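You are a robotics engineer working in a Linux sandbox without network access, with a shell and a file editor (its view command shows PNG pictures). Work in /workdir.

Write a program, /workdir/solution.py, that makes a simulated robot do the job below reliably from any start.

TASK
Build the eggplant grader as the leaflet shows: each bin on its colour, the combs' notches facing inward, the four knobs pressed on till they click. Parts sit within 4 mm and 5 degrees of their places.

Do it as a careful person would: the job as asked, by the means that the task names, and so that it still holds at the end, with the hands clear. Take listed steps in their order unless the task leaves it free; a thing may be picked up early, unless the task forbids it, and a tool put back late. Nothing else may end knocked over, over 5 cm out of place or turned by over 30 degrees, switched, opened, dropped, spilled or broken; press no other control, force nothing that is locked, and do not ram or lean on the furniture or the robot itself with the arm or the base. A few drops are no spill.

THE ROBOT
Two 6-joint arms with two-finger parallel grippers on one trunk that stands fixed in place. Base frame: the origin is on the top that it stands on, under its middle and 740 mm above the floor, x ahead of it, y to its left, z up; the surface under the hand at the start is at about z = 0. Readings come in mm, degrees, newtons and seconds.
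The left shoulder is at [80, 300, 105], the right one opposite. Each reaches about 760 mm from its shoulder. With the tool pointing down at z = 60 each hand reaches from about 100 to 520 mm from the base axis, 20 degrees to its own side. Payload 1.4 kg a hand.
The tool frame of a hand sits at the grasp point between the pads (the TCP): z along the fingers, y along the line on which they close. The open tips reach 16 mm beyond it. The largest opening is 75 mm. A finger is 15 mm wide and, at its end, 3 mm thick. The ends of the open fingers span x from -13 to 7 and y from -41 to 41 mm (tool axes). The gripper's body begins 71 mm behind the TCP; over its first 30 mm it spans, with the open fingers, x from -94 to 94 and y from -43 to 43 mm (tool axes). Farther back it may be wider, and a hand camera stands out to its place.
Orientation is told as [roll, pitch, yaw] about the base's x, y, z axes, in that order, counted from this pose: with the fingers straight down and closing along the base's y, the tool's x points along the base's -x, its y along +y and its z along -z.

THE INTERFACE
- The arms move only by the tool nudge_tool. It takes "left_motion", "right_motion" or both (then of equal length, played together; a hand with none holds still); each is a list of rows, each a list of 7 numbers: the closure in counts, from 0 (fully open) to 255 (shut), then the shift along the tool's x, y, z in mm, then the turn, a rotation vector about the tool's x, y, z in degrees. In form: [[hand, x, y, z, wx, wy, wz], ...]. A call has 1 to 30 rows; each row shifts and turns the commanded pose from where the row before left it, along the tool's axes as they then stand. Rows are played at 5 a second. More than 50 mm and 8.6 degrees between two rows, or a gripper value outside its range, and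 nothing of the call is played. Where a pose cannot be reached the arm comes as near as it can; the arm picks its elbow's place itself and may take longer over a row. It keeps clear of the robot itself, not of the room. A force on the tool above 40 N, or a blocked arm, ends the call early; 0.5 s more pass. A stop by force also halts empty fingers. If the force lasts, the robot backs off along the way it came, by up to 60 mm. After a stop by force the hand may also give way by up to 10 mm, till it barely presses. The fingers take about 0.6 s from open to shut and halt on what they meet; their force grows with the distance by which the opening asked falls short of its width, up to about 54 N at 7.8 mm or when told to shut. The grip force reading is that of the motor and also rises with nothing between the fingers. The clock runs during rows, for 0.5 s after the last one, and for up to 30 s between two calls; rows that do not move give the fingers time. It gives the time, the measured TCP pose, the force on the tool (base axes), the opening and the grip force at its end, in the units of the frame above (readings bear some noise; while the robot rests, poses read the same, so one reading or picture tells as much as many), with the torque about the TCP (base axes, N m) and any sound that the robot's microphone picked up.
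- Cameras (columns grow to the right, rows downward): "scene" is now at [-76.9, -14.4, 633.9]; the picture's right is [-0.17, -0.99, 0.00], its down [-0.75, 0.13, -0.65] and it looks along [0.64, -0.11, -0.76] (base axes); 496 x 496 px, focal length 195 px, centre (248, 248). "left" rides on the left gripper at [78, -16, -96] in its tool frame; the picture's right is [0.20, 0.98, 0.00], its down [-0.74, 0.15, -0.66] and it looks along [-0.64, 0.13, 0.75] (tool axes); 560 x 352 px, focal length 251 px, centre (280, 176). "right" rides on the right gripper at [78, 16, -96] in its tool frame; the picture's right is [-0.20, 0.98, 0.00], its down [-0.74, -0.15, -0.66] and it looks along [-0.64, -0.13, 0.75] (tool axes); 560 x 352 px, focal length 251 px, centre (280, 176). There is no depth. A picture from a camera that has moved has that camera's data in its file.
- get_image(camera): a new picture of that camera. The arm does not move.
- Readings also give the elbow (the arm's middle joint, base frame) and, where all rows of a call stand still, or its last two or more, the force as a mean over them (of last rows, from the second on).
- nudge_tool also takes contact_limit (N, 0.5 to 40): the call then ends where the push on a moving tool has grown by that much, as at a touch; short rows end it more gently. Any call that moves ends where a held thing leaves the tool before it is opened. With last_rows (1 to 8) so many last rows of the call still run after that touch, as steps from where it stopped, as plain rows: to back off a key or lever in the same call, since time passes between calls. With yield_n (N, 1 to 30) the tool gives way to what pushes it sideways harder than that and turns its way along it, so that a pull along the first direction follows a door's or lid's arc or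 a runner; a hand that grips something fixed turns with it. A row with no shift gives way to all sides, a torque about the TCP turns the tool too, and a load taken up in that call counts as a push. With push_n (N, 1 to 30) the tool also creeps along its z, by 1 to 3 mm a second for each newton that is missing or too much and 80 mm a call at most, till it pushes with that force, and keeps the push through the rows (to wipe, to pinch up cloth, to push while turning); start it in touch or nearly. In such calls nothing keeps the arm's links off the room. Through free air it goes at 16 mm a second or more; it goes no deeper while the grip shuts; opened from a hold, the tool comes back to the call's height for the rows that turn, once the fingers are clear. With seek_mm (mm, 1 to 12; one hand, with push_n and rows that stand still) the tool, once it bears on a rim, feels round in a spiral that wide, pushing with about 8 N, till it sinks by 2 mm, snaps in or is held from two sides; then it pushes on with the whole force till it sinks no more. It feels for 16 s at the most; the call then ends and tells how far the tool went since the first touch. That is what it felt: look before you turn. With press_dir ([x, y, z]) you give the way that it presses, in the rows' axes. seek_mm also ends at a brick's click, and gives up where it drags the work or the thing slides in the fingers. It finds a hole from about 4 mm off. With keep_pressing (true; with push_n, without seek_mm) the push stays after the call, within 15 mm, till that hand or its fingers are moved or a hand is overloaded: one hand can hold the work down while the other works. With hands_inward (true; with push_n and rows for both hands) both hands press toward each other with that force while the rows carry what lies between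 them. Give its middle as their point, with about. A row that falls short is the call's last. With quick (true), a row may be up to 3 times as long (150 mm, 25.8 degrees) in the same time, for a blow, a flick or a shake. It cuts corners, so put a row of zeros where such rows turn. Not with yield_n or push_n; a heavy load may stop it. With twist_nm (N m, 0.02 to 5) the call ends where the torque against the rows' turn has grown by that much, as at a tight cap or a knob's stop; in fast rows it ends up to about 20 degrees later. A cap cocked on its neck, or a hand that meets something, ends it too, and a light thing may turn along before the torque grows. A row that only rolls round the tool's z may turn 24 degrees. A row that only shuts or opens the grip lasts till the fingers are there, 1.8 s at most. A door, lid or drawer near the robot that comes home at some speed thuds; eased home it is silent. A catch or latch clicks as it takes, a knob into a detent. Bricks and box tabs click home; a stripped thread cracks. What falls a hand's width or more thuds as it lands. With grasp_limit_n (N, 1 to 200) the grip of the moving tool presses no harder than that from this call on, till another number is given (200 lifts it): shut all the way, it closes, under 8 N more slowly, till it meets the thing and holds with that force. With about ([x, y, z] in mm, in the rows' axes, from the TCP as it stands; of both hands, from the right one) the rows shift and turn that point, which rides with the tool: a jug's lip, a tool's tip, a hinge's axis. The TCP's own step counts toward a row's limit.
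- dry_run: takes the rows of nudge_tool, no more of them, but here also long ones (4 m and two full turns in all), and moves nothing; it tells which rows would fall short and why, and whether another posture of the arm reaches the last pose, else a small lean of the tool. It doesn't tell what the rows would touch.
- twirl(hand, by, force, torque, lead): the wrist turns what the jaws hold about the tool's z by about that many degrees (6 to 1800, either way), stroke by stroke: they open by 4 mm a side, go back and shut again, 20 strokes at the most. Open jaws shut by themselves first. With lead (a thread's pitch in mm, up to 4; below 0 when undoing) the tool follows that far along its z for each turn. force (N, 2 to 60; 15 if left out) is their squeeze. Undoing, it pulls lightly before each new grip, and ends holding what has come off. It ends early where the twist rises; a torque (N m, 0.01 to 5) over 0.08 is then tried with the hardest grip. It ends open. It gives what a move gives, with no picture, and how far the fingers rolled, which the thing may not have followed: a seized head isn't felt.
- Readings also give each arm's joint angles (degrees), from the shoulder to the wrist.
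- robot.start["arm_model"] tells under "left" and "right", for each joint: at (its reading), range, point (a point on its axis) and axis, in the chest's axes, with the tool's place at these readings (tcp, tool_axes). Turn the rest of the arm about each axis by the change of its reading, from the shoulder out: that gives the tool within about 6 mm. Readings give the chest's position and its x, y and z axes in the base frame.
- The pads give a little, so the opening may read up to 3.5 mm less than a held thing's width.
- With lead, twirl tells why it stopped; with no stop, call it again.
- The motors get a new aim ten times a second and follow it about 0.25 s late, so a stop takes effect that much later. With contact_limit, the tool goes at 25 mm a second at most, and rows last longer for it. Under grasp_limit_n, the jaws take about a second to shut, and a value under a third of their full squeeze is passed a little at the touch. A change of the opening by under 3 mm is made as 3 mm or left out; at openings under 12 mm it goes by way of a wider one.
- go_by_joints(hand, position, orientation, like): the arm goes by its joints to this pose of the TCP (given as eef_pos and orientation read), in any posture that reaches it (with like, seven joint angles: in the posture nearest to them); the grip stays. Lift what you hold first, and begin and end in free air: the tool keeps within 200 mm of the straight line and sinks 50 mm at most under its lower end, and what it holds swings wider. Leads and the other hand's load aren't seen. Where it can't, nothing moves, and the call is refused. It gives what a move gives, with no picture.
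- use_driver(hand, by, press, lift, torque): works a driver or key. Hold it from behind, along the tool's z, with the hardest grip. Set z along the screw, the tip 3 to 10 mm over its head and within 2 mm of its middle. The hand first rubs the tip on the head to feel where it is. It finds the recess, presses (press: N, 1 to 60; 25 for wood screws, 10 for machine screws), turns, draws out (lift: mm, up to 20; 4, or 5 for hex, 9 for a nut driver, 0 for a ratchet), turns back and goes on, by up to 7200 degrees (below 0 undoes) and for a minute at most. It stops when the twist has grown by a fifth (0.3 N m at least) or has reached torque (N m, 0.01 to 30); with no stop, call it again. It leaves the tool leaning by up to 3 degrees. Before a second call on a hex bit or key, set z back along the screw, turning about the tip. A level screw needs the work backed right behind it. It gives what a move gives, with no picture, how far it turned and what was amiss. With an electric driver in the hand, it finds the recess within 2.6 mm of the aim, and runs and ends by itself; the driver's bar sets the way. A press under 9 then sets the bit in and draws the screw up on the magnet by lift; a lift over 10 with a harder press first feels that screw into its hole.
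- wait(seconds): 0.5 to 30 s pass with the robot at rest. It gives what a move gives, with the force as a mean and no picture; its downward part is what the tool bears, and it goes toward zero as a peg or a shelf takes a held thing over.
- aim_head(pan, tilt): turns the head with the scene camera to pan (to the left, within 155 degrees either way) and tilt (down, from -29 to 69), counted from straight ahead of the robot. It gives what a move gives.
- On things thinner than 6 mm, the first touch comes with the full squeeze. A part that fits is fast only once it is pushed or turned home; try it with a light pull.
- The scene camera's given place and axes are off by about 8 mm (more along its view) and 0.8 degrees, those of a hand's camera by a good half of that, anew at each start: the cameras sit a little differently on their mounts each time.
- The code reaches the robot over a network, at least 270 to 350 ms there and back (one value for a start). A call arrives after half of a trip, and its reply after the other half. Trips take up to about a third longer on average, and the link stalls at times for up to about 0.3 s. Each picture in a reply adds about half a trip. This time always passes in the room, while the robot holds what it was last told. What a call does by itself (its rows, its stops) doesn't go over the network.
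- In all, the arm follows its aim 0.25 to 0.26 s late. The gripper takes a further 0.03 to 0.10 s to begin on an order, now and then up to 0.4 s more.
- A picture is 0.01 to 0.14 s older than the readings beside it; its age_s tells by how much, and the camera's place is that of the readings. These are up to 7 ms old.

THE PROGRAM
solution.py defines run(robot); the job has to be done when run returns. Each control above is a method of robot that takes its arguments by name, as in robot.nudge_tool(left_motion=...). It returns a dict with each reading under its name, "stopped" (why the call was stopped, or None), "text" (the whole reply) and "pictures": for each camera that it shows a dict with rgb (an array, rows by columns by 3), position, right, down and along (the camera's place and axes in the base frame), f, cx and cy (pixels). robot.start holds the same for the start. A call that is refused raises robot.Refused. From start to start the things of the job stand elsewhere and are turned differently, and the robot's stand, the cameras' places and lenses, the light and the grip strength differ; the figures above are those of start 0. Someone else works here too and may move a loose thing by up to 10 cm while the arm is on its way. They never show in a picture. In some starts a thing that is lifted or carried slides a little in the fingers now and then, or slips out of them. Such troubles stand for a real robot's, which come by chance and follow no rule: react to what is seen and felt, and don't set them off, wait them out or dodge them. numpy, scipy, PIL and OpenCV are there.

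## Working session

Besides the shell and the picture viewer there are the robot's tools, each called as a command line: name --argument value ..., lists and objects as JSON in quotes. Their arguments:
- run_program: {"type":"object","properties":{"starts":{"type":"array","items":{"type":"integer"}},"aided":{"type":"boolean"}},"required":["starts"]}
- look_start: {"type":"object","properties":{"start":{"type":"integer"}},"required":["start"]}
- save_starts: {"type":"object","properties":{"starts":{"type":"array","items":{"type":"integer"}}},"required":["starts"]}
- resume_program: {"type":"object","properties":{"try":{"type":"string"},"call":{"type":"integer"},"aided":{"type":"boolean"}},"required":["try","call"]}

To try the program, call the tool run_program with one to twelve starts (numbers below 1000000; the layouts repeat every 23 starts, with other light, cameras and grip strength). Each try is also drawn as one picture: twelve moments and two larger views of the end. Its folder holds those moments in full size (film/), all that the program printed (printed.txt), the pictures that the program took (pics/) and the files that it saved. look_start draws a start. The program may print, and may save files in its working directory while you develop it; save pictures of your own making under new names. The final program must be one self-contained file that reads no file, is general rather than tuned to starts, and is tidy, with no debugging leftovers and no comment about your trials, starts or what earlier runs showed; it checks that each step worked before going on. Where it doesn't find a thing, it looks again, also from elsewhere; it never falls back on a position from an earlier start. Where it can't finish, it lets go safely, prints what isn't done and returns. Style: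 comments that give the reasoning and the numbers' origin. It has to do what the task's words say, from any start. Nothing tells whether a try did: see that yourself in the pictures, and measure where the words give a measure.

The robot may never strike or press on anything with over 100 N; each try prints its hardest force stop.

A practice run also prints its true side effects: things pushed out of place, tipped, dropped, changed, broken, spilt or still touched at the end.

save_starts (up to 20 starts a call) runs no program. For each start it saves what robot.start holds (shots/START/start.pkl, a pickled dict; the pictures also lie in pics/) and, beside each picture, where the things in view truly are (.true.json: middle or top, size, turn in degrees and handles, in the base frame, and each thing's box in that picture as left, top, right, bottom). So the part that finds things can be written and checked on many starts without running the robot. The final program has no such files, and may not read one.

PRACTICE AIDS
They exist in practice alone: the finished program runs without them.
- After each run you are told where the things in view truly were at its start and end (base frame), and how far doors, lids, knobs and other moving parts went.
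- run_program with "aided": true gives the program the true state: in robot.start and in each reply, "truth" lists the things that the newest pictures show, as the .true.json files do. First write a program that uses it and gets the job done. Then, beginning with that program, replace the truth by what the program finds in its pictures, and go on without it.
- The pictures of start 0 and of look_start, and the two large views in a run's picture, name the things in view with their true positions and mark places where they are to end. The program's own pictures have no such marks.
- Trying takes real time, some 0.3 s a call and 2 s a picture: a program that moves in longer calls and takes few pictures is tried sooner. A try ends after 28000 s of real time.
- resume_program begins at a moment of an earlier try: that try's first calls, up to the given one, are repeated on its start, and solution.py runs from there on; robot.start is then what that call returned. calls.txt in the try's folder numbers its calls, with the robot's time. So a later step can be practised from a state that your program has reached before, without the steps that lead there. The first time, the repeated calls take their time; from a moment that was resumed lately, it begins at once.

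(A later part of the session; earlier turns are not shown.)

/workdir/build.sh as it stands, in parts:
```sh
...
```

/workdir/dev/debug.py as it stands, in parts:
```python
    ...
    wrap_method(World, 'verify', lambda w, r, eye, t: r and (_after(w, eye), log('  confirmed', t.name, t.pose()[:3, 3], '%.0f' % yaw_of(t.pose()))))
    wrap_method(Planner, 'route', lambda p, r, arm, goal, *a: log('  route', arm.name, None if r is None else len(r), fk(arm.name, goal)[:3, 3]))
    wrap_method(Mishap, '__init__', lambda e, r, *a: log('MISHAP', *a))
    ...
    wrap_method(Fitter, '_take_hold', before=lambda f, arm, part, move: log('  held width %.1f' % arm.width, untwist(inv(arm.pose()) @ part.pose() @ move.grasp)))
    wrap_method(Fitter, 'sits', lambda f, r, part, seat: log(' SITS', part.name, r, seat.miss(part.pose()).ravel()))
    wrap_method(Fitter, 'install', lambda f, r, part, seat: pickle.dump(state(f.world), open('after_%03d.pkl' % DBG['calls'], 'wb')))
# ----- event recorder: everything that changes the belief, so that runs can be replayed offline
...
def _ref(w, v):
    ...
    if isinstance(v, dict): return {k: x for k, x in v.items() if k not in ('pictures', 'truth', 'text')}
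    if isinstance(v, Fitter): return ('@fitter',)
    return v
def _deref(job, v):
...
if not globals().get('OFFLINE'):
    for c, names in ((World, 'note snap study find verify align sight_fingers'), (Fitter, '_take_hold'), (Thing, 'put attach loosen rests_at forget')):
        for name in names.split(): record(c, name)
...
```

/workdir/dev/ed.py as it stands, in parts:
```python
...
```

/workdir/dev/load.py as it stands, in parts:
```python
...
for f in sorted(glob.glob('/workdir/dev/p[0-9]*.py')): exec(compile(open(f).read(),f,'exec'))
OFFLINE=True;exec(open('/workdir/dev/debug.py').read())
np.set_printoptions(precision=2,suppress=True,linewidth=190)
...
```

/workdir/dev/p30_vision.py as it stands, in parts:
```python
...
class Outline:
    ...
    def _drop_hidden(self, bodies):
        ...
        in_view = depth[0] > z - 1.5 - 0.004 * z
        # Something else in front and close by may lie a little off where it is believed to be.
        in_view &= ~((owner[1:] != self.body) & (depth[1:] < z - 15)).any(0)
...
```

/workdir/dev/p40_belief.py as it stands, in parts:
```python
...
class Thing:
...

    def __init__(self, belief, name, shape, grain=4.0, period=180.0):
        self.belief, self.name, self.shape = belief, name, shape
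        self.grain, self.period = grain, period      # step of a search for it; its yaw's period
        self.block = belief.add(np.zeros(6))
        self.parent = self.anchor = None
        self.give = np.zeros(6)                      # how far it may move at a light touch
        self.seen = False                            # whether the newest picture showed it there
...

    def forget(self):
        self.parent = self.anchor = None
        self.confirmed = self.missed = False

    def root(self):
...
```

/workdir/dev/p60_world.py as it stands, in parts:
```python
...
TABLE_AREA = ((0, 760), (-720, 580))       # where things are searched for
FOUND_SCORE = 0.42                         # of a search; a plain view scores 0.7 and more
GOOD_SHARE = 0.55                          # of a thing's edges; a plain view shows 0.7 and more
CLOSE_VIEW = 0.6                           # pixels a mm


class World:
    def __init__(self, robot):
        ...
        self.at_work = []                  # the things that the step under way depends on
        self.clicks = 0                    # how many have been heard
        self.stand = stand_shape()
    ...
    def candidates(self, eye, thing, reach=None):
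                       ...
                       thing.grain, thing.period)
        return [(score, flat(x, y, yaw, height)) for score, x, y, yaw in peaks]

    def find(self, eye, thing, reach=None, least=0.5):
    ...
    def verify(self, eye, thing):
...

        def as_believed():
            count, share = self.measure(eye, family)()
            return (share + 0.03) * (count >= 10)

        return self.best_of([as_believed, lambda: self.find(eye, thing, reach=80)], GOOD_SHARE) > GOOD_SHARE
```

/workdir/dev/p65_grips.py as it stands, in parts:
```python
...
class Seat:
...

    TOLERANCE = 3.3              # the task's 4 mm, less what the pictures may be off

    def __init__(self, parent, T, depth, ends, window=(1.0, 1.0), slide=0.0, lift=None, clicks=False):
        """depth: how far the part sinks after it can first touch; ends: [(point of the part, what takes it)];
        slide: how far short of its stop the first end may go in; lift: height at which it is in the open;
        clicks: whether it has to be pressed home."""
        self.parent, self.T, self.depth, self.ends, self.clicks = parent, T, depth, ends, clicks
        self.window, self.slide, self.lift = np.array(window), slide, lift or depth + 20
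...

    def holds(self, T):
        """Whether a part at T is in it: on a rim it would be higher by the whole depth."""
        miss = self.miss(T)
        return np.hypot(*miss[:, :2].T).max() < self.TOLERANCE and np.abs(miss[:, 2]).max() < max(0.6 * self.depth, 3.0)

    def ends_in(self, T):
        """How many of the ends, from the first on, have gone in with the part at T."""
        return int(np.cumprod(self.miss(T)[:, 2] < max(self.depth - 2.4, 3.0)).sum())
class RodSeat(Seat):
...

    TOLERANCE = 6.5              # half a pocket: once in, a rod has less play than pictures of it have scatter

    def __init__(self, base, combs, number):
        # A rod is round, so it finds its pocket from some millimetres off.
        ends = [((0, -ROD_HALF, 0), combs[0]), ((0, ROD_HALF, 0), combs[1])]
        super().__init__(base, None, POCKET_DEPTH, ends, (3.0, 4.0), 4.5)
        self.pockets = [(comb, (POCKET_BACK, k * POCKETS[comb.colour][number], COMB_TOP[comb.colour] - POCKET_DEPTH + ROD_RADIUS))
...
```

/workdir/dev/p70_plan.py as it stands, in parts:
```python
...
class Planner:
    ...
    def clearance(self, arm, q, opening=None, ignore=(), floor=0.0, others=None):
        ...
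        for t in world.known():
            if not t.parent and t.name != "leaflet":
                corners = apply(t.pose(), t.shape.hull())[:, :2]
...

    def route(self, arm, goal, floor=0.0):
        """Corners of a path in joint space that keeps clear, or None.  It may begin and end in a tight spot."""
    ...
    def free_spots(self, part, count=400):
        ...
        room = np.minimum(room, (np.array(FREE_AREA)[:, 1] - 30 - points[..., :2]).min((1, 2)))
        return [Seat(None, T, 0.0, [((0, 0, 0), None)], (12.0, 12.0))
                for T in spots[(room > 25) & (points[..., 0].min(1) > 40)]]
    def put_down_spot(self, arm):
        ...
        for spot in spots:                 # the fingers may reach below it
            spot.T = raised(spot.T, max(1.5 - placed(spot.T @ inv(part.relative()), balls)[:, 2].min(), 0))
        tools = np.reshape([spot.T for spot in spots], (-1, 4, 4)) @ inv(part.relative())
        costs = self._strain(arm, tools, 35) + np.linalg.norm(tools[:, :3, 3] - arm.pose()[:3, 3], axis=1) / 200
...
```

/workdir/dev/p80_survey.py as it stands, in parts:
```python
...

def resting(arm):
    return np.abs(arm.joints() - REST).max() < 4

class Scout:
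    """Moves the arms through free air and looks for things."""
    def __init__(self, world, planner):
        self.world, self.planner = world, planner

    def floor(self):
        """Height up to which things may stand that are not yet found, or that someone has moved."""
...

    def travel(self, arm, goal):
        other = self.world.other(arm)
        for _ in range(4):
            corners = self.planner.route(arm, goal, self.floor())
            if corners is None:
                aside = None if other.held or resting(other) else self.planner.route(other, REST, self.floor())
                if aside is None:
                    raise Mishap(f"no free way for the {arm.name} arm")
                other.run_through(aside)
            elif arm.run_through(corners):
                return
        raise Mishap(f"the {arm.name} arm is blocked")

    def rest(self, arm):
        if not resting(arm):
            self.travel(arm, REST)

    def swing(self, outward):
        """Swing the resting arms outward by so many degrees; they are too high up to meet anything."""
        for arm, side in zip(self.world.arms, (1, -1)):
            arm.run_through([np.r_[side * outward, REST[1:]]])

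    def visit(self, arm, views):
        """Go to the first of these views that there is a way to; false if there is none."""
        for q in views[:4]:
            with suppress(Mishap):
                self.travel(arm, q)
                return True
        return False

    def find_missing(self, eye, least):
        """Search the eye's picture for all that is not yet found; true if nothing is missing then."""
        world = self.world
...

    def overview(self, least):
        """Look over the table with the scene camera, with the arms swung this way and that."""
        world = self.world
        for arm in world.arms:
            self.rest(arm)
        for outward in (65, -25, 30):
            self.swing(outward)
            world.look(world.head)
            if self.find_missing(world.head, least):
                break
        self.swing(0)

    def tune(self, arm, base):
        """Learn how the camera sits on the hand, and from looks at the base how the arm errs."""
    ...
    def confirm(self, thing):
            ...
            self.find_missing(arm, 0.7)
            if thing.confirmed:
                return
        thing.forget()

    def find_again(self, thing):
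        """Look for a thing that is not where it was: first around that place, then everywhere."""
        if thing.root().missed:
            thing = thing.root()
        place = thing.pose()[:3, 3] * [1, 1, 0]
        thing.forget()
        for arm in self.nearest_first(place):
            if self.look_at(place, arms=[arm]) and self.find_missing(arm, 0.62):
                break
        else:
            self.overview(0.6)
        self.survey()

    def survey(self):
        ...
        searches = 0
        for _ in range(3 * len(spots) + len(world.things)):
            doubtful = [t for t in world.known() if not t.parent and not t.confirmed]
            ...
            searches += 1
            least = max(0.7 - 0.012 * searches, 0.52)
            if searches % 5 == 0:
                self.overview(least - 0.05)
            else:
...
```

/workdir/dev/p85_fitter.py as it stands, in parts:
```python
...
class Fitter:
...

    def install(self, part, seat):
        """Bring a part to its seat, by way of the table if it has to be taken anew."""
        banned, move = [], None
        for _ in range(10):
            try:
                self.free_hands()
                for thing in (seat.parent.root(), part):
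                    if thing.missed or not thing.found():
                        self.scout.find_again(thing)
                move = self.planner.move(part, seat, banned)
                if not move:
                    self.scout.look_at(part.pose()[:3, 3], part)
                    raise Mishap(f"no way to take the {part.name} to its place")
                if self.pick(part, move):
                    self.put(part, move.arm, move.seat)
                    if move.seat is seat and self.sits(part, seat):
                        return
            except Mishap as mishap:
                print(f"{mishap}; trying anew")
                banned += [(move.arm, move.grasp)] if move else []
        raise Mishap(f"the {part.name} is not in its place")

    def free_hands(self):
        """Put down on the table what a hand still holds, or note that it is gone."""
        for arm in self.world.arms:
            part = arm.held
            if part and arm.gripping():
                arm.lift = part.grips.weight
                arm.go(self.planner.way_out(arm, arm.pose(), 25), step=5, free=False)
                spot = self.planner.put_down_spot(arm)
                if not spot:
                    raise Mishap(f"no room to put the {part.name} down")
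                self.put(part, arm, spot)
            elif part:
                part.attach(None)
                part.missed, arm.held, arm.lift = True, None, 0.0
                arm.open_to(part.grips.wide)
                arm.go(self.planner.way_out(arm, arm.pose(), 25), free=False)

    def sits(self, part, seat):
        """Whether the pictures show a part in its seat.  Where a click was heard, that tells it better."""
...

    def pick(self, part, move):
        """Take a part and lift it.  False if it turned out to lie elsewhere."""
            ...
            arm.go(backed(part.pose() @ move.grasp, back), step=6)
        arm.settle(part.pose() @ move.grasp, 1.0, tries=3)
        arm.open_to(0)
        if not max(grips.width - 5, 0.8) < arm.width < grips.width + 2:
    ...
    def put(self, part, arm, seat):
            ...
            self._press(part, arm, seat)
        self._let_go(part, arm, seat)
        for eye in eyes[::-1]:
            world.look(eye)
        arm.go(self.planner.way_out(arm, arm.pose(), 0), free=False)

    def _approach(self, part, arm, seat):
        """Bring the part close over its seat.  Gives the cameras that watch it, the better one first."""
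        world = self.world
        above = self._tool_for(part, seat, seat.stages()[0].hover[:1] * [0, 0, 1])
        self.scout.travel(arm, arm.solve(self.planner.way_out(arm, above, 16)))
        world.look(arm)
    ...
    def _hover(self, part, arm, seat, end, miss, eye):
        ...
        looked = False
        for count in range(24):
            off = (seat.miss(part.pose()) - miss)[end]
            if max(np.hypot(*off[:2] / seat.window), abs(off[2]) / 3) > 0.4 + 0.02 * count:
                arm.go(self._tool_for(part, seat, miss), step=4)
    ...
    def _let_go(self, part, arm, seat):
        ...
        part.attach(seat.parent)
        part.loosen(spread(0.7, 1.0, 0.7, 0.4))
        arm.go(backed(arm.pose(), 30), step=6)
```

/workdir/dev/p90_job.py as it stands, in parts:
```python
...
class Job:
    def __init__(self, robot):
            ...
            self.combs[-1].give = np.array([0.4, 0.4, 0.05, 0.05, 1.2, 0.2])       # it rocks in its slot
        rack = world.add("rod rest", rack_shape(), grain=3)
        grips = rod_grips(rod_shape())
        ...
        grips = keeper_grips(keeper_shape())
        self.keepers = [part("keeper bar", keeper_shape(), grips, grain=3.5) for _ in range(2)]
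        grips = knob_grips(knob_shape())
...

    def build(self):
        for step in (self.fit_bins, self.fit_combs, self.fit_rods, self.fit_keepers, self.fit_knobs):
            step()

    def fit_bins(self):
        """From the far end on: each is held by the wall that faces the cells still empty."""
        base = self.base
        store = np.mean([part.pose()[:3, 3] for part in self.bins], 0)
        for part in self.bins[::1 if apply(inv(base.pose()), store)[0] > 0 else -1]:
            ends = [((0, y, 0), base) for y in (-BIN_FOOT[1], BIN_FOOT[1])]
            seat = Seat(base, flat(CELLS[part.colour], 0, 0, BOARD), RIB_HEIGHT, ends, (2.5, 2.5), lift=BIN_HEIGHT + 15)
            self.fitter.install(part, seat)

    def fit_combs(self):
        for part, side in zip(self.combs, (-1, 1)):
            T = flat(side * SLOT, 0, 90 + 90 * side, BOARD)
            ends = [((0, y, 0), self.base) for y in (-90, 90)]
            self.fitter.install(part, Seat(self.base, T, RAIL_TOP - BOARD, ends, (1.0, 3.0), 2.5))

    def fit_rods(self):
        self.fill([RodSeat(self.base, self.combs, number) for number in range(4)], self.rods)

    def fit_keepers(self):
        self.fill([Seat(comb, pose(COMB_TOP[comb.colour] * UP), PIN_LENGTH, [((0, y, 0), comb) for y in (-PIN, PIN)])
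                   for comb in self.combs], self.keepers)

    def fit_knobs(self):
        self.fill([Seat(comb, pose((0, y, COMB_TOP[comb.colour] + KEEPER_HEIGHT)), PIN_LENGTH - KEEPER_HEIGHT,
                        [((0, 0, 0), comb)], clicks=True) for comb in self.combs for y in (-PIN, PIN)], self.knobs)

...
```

```bash
cd /workdir; export OMP_NUM_THREADS=1 OPENBLAS_NUM_THREADS=1; cat > dev/t_conf.py <<'E'
exec(open('/workdir/dev/load.py').read())
import collections
D=collections.defaultdict(list)
for r in sys.argv[1:]:
    d=run_dir(r);ns=sorted({int(l.split()[1][1:]) for l in open(d+'/log.txt') if 'confirmed' in l})
    for n in ns:
        j,eye=snap(r,n);w=j.world
        names=[l.split('confirmed ')[1].split(' [')[0] for l in open(d+'/log.txt') if 'confirmed' in l and ' p%d '%n in l]
        for t in w.known():
            if t.parent or t.name not in names: continue
            ends=apply(inv(eye.camera())@t.pose(),t.shape.hull()[::2]);ins=eye.picture.inside(eye.picture.project(ends)).mean()
            if w.magnification(eye,t.pose())<0.6 or ins<0.5: continue
            saved=w.save();T0=t.pose();c0,s0=w.measure(eye,w.family(t))();w.restore(saved)
            pk=w.candidates(eye,t,45)[0]
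            t.put(None,pk[1],spread(15,.1,.05,6));c,s=w.measure(eye,w.family(t),max(2,1.5*t.grain*w.magnification(eye,pk[1])))();dd=gap(t.pose(),T0)[0];w.restore(saved)
            D[t.name.split()[-1]].append((r,n,ins,c0,round(s0,2),round(pk[0],2),round(s,2),round(dd)))
for k,v in D.items():
    a=np.array([x[2:] for x in v],float);print(k,len(v),'believed',np.percentile(a[:,2],[0,10,50]),'score',np.percentile(a[:,3],[0,10,50]),'share',np.percentile(a[:,4],[0,10,50]))
    for x in sorted(v,key=lambda x:x[5]+x[6])[:5]: print('    ',*x)
E
python3 dev/t_conf.py 25_2 25_3 25_4 25_5 25_6 25_7 25_8 25_9 24_1
```

```text
bin 38 believed [0.56 0.65 0.85] score [0.36 0.39 0.61] share [0.15 0.4  0.78]
     25_3 16 1.0 83 0.83 0.38 0.15 33
     25_9 18 1.0 127 0.6 0.44 0.22 31
     24_1 17 1.0 22 0.9 0.41 0.29 28
     25_8 18 1.0 150 0.69 0.37 0.36 67
     25_4 17 1.0 104 0.74 0.36 0.47 17
knob 48 believed [0.   0.83 0.92] score [0.2  0.37 0.99] share [0.   0.84 0.92]
     25_4 17 1.0 0 0.0 0.2 0.0 47
     25_6 19 1.0 0 0.0 0.2 0.0 64
     25_3 20 1.0 0 0.0 0.2 0.01 47
     25_8 17 1.0 0 0.0 0.2 0.04 62
     25_8 18 1.0 7 0.9 0.37 0.92 1
holder 9 believed [0.79 0.8  0.82] score [0.44 0.5  0.57] share [0.36 0.4  0.81]
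     25_9 20 0.75 348 0.86 0.51 0.36 14
     25_4 19 1.0 363 0.81 0.57 0.41 8
     25_3 18 1.0 261 0.8 0.44 0.81 0
     25_2 18 1.0 340 0.83 0.53 0.8 0
     25_8 19 1.0 402 0.79 0.55 0.79 0
rest 9 believed [0.75 0.78 0.85] score [0.47 0.49 0.75] share [0.51 0.51 0.67]
     25_2 18 0.5 205 0.89 0.47 0.51 32
     25_5 18 0.5 220 0.85 0.57 0.55 35
     25_8 19 0.5 142 0.83 0.6 0.58 31
     25_3 18 0.5 212 0.83 0.49 0.71 4
     25_7 18 1.0 270 0.79 0.77 0.51 10
bar 23 believed [0.6  0.83 0.91] score [0.4  0.43 0.86] share [0.53 0.67 0.85]
     25_7 19 0.5 67 0.92 0.41 0.66 5
     25_9 214 1.0 82 0.6 0.59 0.53 13
     25_6 17 0.5 29 0.92 0.44 0.7 14
     25_9 39 0.5 38 0.64 0.43 0.75 6
     25_3 18 0.5 44 0.92 0.4 0.83 1
```

```bash
cd /workdir; python3 - <<'E'
exec(open('/workdir/dev/ed.py').read())
# ---- belief
sub('p40','''name, shape, grain=4.0, period=180.0):''','''name, shape, grain=4.0, period=180.0, proof=0.55):''')
sub('p40','''        self.block = belief.add(np.zeros(6))
        self.parent = self.anchor = None
''','''        self.proof = proof                           # the share of its edges that makes sure of it
        self.block = belief.add(np.zeros(6))
        self.parent = self.anchor = None
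''')
# ---- world
sub('p60','''        self.clicks = 0 ''','''        self.decoys = []                   # (name, place) of what looked like a thing but was not
        self.clicks = 0 ''')
sub('p60','''        return [(score, flat(x, y, yaw, height)) for score, x, y, yaw in peaks]
''','''
        def doubt(x, y):
            return 0.2 * sum(name == thing.name and np.hypot(x - at[0], y - at[1]) < 40 for name, at in self.decoys)

        return [(score - doubt(x, y), flat(x, y, yaw, height)) for score, x, y, yaw in peaks
                if min(np.hypot(x - axis[0], y - axis[1]) for axis in ARM_AXIS.values()) < FARTHEST]
''')
sub('p60','''FOUND_SCORE =''','''FARTHEST = 650.0                           # from an arm's axis: beyond that no hand gets down to the table
FOUND_SCORE =''')
cut('p60','        def as_believed():',None,'''        def as_believed():
            count, share = self.measure(eye, family)()
            return share * (count >= 10)

        attempts = [as_believed, lambda: self.find(eye, thing, reach=80) - 0.03]
        return self.best_of(attempts, thing.proof, max(thing.proof, 0.75)) > thing.proof

    def verdict(self, eye, part, seat):
        """What the eye's picture tells of a part that is believed in its seat: 1 for, -1 against, 0 too little.

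        It is against if the part's edges are not there, or fit clearly better outside the seat.
        """
        def loose(guess):
            part.loosen(ASTRAY)
            return self.measure(eye, [part], 5.0 if guess else 12.0, guess)()[1]

        def anywhere(_, size):
            return 0.8 * self.random.normal(size=size)

        if self.magnification(eye, part.pose()) < CLOSE_VIEW or len(self.outline(eye, [part]).body) < 45:
            return 0
        saved = self.save()
        seated = self.measure(eye, [part], 4.0)()[1]
        self.restore(saved)
        best = self.best_of([partial(loose, guess) for guess in (None, anywhere, anywhere)], seated + 0.12)
        fits = seat.holds(part.pose())
        self.restore(saved)
        return -1 if not fits or max(seated, best) < 0.35 else int(max(seated, best) > GOOD_SHARE)
''')
sub('p60','''CLOSE_VIEW = 0.6                           # pixels a mm
''','''CLOSE_VIEW = 0.6                           # pixels a mm
ASTRAY = spread(3, 3, 3, 2)                # how far off its seat a part lies that has caught on the rim
''')
# ---- seats
sub('p65','''    def __init__(self, parent, T, depth, ends, window=(1.0, 1.0), slide=0.0, lift=None, clicks=False):
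        """depth: how far the part sinks after it can first touch; ends: [(point of the part, what takes it)];
        slide: how far short of its stop the first end may go in; lift: height at which it is in the open;
        clicks: whether it has to be pressed home."""
''','''    def __init__(self, parts, parent, T, depth, ends, window=(1.0, 1.0), slide=0.0, lift=None, clicks=False):
        """parts: those that may go here; depth: how far a part sinks after it can first touch;
        ends: [(point of the part, what takes it)]; slide: how far short of its stop the first end may go in;
        lift: height at which it is in the open; clicks: whether it has to be pressed home."""
        self.parts, self.part = parts, None
''')
sub('p65','''    TOLERANCE = 3.3              # the task's 4 mm, less what the pictures may be off
''','''    TOLERANCE, TILT = 3.3, 3.5   # the task's 4 mm and 5 degrees, less what the pictures may be off
''')
cut('p65','    def holds(self','    def ends_in','''    def holds(self, T):
        """Whether a part at T is in it: on a rim it would be higher by the whole depth, or tilted."""
        miss = min((self.miss(T @ turned) for turned in (np.eye(4), HALF_TURN)), key=np.linalg.norm)
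        return (np.hypot(*miss[:, :2].T).max() < self.TOLERANCE and np.abs(miss[:, 2]).max() < max(0.6 * self.depth, 3.0)
                and T[:3, 2] @ self.pose()[:3, 2] > np.cos(np.radians(self.TILT)))

''')
sub('p65','''    TOLERANCE = 6.5              # half a pocket: once in, a rod has less play than pictures of it have scatter

    def __init__(self, base, combs, number):''','''    TOLERANCE, TILT = 6.5, 180   # half a pocket: once in, a rod has less play than pictures of it have scatter

    def __init__(self, rods, base, combs, number):''')
sub('p65','super().__init__(base, None,','super().__init__(rods, base, None,')
sub('p70','Seat(None, T, 0.0,','Seat([part], None, T, 0.0,')
sub('p70','''            if not t.parent and t.name != "leaflet":''','''            if t.confirmed and not t.parent and t.name != "leaflet":''')
sub('p70','''    def route(self, arm, goal, floor=0.0):''','''    def route(self, arm, goal, floor):''')
# ---- scout
cut('p80','def resting(arm)','class Scout','''def parked(arm, outward):
    """The rest pose, swung outward by so many degrees."""
    return np.r_[outward * np.sign(ARM_AXIS[arm.name][1]), REST[1:]]


''')
cut('p80','    def travel(self','    def visit(','''    def travel(self, arm, goal):
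        for _ in range(4):
            corners = self.planner.route(arm, goal, self.floor()) or self._with_room(arm, goal)
            if not corners:
                raise Mishap(f"no free way for the {arm.name} arm")
            if arm.run_through(corners):
                return
        raise Mishap(f"the {arm.name} arm is blocked")

    def _with_room(self, arm, goal):
        """The route to a goal after the other arm has made way, or None."""
        other, route = self.world.other(arm), partial(self.planner.route, floor=self.floor())
        for outward in () if other.held else (0, 35, 70):
            with other.imagined_at(parked(other, outward)):
                helps = route(arm, goal)
            aside = helps and route(other, parked(other, outward))
            if aside and other.run_through(aside):
                return route(arm, goal)
        return None

    def rest(self, arm):
        if np.abs(arm.joints() - REST)[1:].max() > 4 and not self.visit(arm, [parked(arm, a) for a in (0, 35, 70)]):
            raise Mishap(f"the {arm.name} arm cannot be drawn in")

    def swing(self, outward):
        """Swing both arms outward at rest, where they are too high up to meet anything."""
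        for arm in self.world.arms:
            self.rest(arm)
        for arm in self.world.arms:
            arm.run_through([parked(arm, outward)])

''')
cut('p80','    def overview(self','    def tune(','''    def overview(self, least):
        """Look over the table with the scene camera, with the arms swung this way and that."""
        for _ in range(3):
            self.swing(next(self.swings))
            self.world.look(self.world.head)
            if self.find_missing(self.world.head, least):
                break
        self.swing(0)

''')
sub('p80','''        self.world, self.planner = world, planner
''','''        self.world, self.planner = world, planner
        self.swings = cycle((65, -25, 30))
''')
sub('p80','''            if thing.confirmed:
                return
        thing.forget()
''','''            if thing.confirmed:
                return
        world.decoys.append((thing.name, thing.pose()[:2, 3]))
        thing.forget()
''')
sub('p80','''least = max(0.7 - 0.012 * searches, 0.52)''','''least = max(0.66 - 0.015 * searches, 0.5)''')
sub('p80','''self.overview(least - 0.05)''','''self.overview(least)''')
sub('p80','''for _ in range(3 * len(spots) + len(world.things)):''','''for _ in range(5 * len(spots) + len(world.things)):''')
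# ---- fitter
cut('p85','    def install(self','    def free_hands','''    def install(self, part, seat):
        """Bring a part to its seat, by way of the table if it has to be taken anew."""
        banned, move = [], None
        for _ in range(10):
            try:
                self.free_hands()
                for thing in (seat.parent.root(), part):
                    if thing.missed or not thing.found():
                        self.scout.find_again(thing)
                move = self.planner.move(part, seat, banned)
                if not move:
                    part.confirmed, part.missed = False, bool(part.parent)
                    self.scout.survey()
                    raise Mishap(f"no way to take the {part.name} to its place")
                if self.pick(part, move):
                    self.put(part, move.arm, move.seat)
                if seat.part:
                    return
            except Mishap as mishap:
                print(f"{mishap}; trying anew")
                banned += [(move.arm, move.grasp)] if move else []
        raise Mishap(f"the {part.name} is not in its place")

    def inspect(self, seats, votes=None):
        """Look the seats over till the pictures agree, and empty those whose part is not in place.

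        votes: what earlier pictures told of each.  Where a click was heard, that tells it better than any.
        """
        def undecided(seat):
            return abs(sum(votes[seat])) < (2 if -1 in votes[seat] else 1)

        votes = {seat: (votes or {}).get(seat, []) for seat in seats if not seat.clicks}
        self.world.at_work = [seat.parent.root() for seat in seats[:1]]
        for seat in list(votes) * 3:
            eye = undecided(seat) and self.scout.look_at(apply(seat.pose(), seat.part.shape.hull()).mean(0), seat.part)
            for other in filter(undecided, votes) if eye else ():
                votes[other].append(self.world.verdict(eye, other.part, other))
        for seat in votes:
            if sum(votes[seat]) < 0:
                print(f"the {seat.part.name} is not in its place")
                seat.part.loosen(ASTRAY)
                seat.part = None
            else:
                seat.part.missed = False

''')
cut('p85','    def sits(self','    def pick(','')
sub('p85','''        arm.settle(part.pose() @ move.grasp, 1.0, tries=3)
''','''        if arm.settle(part.pose() @ move.grasp, 1.0) > 4:
            arm.go(backed(arm.pose()), step=6, free=False)
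            raise Mishap(f"the hand does not get to the {part.name}")
''')
cut('p85','''        self._let_go(part, arm, seat)
''','    def _approach','''        self._let_go(part, arm, seat)
        for eye in eyes[::-1]:
            world.look(eye)
        votes = [world.verdict(eye, part, seat) for eye in eyes if seat.parent and not seat.clicks]
        arm.go(self.planner.way_out(arm, arm.pose(), 0), free=False)
        if seat.parent:
            seat.part = part
            self.inspect([seat], {seat: votes})

''')
sub('p85','''        for count in range(24):
            off = (seat.miss(part.pose()) - miss)[end]
            if max(np.hypot(*off[:2] / seat.window), abs(off[2]) / 3) > 0.4 + 0.02 * count:''','''        for count in range(14):
            off = (seat.miss(part.pose()) - miss)[end]
            if max(np.hypot(*off[:2] / seat.window), abs(off[2]) / 3) > 0.4 + 0.03 * count:''')
sub('p85','''        part.loosen(spread(0.7, 1.0, 0.7, 0.4))
''','''        part.loosen(spread(1.0, 1.5, 2.0, 0.5))          # it settles as the fingers open
        part.rests_at(seat.relative(), seat.window[0])
''')
# ---- job
sub('p90','keeper_shape(), grips, grain=3.5) for _ in range(2)]','keeper_shape(), grips, grain=3.5, proof=0.76)      # shadows look like it\n                        for _ in range(2)]')
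cut('p90','    def build(self',None,'''    def build(self):
        """The leaflet's steps.  The bins are looked over again before the rods shut them in."""
        bins = self.bin_seats()
        for seats in (bins, bins + self.comb_seats(), self.rod_seats(), self.keeper_seats(), self.knob_seats()):
            for _ in range(3):
                self.fill(seats)
                self.fitter.inspect(seats)
                if all(seat.part for seat in seats):
                    break
            else:
                self.fill(seats)

    def fill(self, seats):
        """Fill the empty seats in their order; but of parts that are all alike, take the easiest first."""
        while empty := [seat for seat in seats if not seat.part]:
            empty = [seat for seat in empty if seat.parts == empty[0].parts]
            parts = [part for part in empty[0].parts if part not in [seat.part for seat in seats]]
            ease = np.array([[self.planner.ease(part, part.pose(), seat) if part.found() else np.inf
                              for seat in empty] for part in parts])
            rows, columns = linear_sum_assignment(np.minimum(ease, 20))
            k = ease[rows, columns].argmin()
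            self.fitter.install(parts[rows[k]], empty[columns[k]])

    def bin_seats(self):
        """From the far end on: each is held by the wall that faces the cells still empty."""
        base = self.base
        store = np.mean([part.pose()[:3, 3] for part in self.bins], 0)
        ends = [((0, y, 0), base) for y in (-BIN_FOOT[1], BIN_FOOT[1])]
        return [Seat([part], base, flat(CELLS[part.colour], 0, 0, BOARD), RIB_HEIGHT, ends, (2.5, 2.5), lift=BIN_HEIGHT + 15)
                for part in self.bins[::1 if apply(inv(base.pose()), store)[0] > 0 else -1]]

    def comb_seats(self):
        ends = [((0, y, 0), self.base) for y in (-90, 90)]
        return [Seat([part], self.base, flat(side * SLOT, 0, 90 + 90 * side, BOARD), RAIL_TOP - BOARD, ends, (1.0, 3.0), 2.5)
                for part, side in zip(self.combs, (-1, 1))]

    def rod_seats(self):
        return [RodSeat(self.rods, self.base, self.combs, number) for number in range(4)]

    def keeper_seats(self):
        return [Seat(self.keepers, comb, pose(COMB_TOP[comb.colour] * UP), PIN_LENGTH, [((0, y, 0), comb) for y in (-PIN, PIN)])
                for comb in self.combs]

    def knob_seats(self):
        return [Seat(self.knobs, comb, pose((0, y, COMB_TOP[comb.colour] + KEEPER_HEIGHT)), PIN_LENGTH - KEEPER_HEIGHT,
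                     [((0, 0, 0), comb)], clicks=True) for comb in self.combs for y in (-PIN, PIN)]
''')
sub('/workdir/dev/debug.py',"""    wrap_method(Fitter, 'sits', lambda f, r, part, seat: log(' SITS', part.name, r, seat.miss(part.pose()).ravel()))
""","""    wrap_method(World, 'verdict', lambda w, r, eye, part, seat: r and log(' verdict' if r > 0 else ' AGAINST', eye.name, part.name, versus(w, part, DBG['last'].get('truth'))))
    wrap_method(Fitter, 'inspect', lambda f, r, seats, *a: log(' SITS', [bool(s.part) for s in seats]))
""")
sub('/workdir/dev/debug.py',"lambda p, r, arm, goal, *a: log('  route'","lambda p, r, arm, goal, *a, **k: log('  route'")
sub('/workdir/dev/debug.py',"(World, 'note snap study find verify align sight_fingers')","(World, 'note snap study find verify verdict align sight_fingers')")
sub('/workdir/dev/debug.py',"    if isinstance(v, Fitter): return ('@fitter',)","    if isinstance(v, Fitter): return ('@fitter',)\n    if isinstance(v, Seat): return None")
sub('/workdir/dev/replay.py',"        if e['name'] == 'note':","        if e['name'] == 'verdict': continue\n        if e['name'] == 'note':")
cut('x_all','            install, fill =','        job.build()','''            fill = job.fill
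            def fill_rest(seats):
                for seat in seats:
                    for part in seat.parts:
                        if not seat.part and part not in DBG.setdefault('taken', []) and part.parent is seat.parent and seat.holds(part.pose()):
                            seat.part = part; DBG['taken'].append(part)
                fill(seats)
            job.fill = fill_rest
''')
E
sed -n 1,22p dev/p10*.py; sed -i 's/grep -E "MISHAP|CALL|Error|False \\\[|MISSED"/grep -E "MISHAP|CALL|Error|False\\]|False,|AGAINST"/' st.sh; cat st.sh; cat dev/t_sim.py | head -70
```

```text
import re
from collections import namedtuple
from contextlib import contextmanager, suppress
from functools import lru_cache, partial

import numpy as np
import cv2
from scipy.linalg import block_diag
from scipy.ndimage import gaussian_filter1d
from scipy.optimize import linear_sum_assignment
from scipy.sparse.csgraph import dijkstra
from scipy.spatial import ConvexHull
from scipy.spatial.distance import cdist
from scipy.spatial.transform import Rotation

# ---------------------------------------------------------------------------
# Poses (4 x 4 matrices, mm) and the arms' kinematics
# ---------------------------------------------------------------------------

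DOWN = np.diag([-1.0, 1.0, -1.0])      # the tool's axes at orientation [0, 0, 0]
UP = np.array([0.0, 0.0, 1.0])
HANDS = ("left", "right")
#!/bin/bash
# st.sh RUN : mishaps and odd calls of every start of a run
for d in /workdir/runs/$(printf %03d $1)_start*; do echo "== ${d##*/} $(tail -1 $d/printed.txt | cut -c1-80)"; grep -E "MISHAP|CALL|Error|False\]|False,|AGAINST" $d/log.txt | grep -v "heard: snap$" | sed -E 's/ +/ /g; s/ [0-9]+s\]/]/; s/look (left|right|scene) .* MISSED/MISSED/' | awk '{k=$0; sub(/^\[[^]]*\]/,"",k); if (k!=p) print; p=k}' | cut -c1-${3:-170} | head -${2:-12}; done
# python3 dev/t_sim.py x_name start : run that experiment on the offline stand-in, in /tmp/sim/START
import glob,pickle,json,sys,os,shutil
for f in sorted(glob.glob('/workdir/dev/p[0-9]*.py')): exec(compile(open(f).read(),f,'exec'))
import time
class Fake:
    def __init__(s,n): s.start=pickle.load(open(f'/workdir/shots/{n}/start.pkl','rb'))
exec('def truth'+open('/workdir/dev/load.py').read().split('def truth')[1])
exec(compile(open('/workdir/dev/sim.py').read(),'sim.py','exec'))
n=int(sys.argv[2]);d=f'/tmp/sim/{n}';shutil.rmtree(d,ignore_errors=True);os.makedirs(d);os.chdir(d)
sim=Sim(n)
for f in ('debug',sys.argv[1]): exec(compile(open(f'/workdir/dev/{f}.py').read(),f,'exec'))
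run(sim)
for t in sim.w.things[2:]:
    T=inv(sim.j.base.pose())@t.pose()
    if hasattr(t,'grips') and np.abs(T[:2,3]).max()<160: print(t.name,T[:3,3],'%.1f'%yaw_of(T),end='; ')
```

```bash
cd /workdir; export OMP_NUM_THREADS=1 OPENBLAS_NUM_THREADS=1; python3 - <<'E'
exec(open('/workdir/dev/ed.py').read())
sub('p10','from functools import lru_cache, partial\n','from functools import lru_cache, partial\nfrom itertools import cycle\n')
sub('p85','''                    part.confirmed, part.missed = False, bool(part.parent)
''','''                    part.root().confirmed = False
''')
sub('p90','rack_shape(), grain=3)','rack_shape(), grain=3, period=360)')
sub('p85','''        part.loosen(spread(1.0, 1.5, 2.0, 0.5))          # it settles as the fingers open
        part.rests_at(seat.relative(), seat.window[0])
''','''        part.loosen(spread(1.0, 1.5, 2.0, 0.5))          # it settles as the fingers open
        part.rests_at(raised(seat.relative(), -seat.drop), seat.window[0])
''')
sub('p65','''        self.parts, self.part = parts, None
''','''        self.parts, self.part = parts, None
        self.drop = 0.0              # how far over its resting place a part is let go
''')
sub('p70','''            spot.T = raised(spot.T, max(1.5 - placed(spot.T @ inv(part.relative()), balls)[:, 2].min(), 0))
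''','''            spot.drop = max(1.5 - placed(spot.T @ inv(part.relative()), balls)[:, 2].min(), 0)
            spot.T = raised(spot.T, spot.drop)
''')
cut('p80','    def find_again(self','        for arm in self.nearest_first(place)','''    def find_again(self, thing):
        """Look for a thing that seems to be gone: once more at its place, then around it, then everywhere."""
        if thing.found():
            self.world.at_work = [thing]
            self.look_at(apply(thing.pose(), thing.shape.hull()).mean(0), thing)
            if not thing.missed:
                return
        if thing.root().missed:
            thing = thing.root()
        place = thing.pose()[:3, 3] * [1, 1, 0] if thing.found() else thing.last_place
        thing.forget()
''')
sub('p40','''    def forget(self):
''','''    def forget(self):
        if self.found():
            self.last_place = self.pose()[:3, 3] * [1, 1, 0]
''')
sub('p80','''        place = thing.pose()[:3, 3] * [1, 1, 0] if thing.found() else thing.last_place
        thing.forget()
        for arm in self.nearest_first(place):
            if self.look_at(place, arms=[arm])''','''        thing.forget()
        for arm in self.nearest_first(thing.last_place):
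            if self.look_at(thing.last_place, arms=[arm])''')
sub('p40','''        self.parent = self.anchor = None
        self.give''','''        self.parent = self.anchor = None
        self.last_place = None                       # on the table, under where it was when it was lost
        self.give''')
sub('p80','''        world.decoys.append((thing.name, thing.pose()[:2, 3]))
        thing.forget()
''','''        thing.forget()
        world.decoys.append((thing.name, thing.last_place))
''')
E
sed -n '/def find_again/,/def survey/p' dev/p80*.py; time python3 dev/t_sim.py x_all 3 2>&1 | tail -12 | cut -c1-600
```

```text
    def find_again(self, thing):
        """Look for a thing that seems to be gone: once more at its place, then around it, then everywhere."""
        if thing.found():
            self.world.at_work = [thing]
            self.look_at(apply(thing.pose(), thing.shape.hull()).mean(0), thing)
            if not thing.missed:
                return
        if thing.root().missed:
            thing = thing.root()
        thing.forget()
        for arm in self.nearest_first(thing.last_place):
            if self.look_at(thing.last_place, arms=[arm]) and self.find_missing(arm, 0.62):
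                break
        else:
            self.overview(0.6)
        self.survey()

    def survey(self):
the white comb is not in its place
DONE calls 716 pics 237 clicks 4 231s
yellow bin [-91.    1.   11.8] 0.1; orange bin [-30.1   0.5  11.7] -0.2; red bin [30.1  0.1 12.7] -0.2; blue bin [90.5  0.2 11.5] 0.0; green comb [-140.1   -2.     9.8] -0.0; white comb [139.3  -1.1  10. ] -179.9; rod [ -0.2 -62.1  95.6] -97.4; rod [  0.3 -21.5  96.5] -94.2; rod [ 0.6 18.5 94.5] -90.8; rod [-0.9 59.  94. ] -88.4; keeper bar [139.1  -0.3  90.8] -180.0; keeper bar [-140.3   -1.2  114.4] -0.0; knob [-140.9   93.3  126.5] -97.3; knob [138.9  93.8 104.2] 119.5; knob [138.4 -94.7 105.3] 30.3; knob [-140.5  -95.3  129.7] 72.3; 
real	3m53.042s
user	3m45.727s
sys	0m6.879s
```

```bash
cd /workdir; rm -rf runs/01[5-9]_* runs/02[0-3]_*/pics runs/02[45]_*/pics; ./build.sh x_all && head -1 dev/x_all.py
```

```text
2853 solution.py
RESUME = None
```

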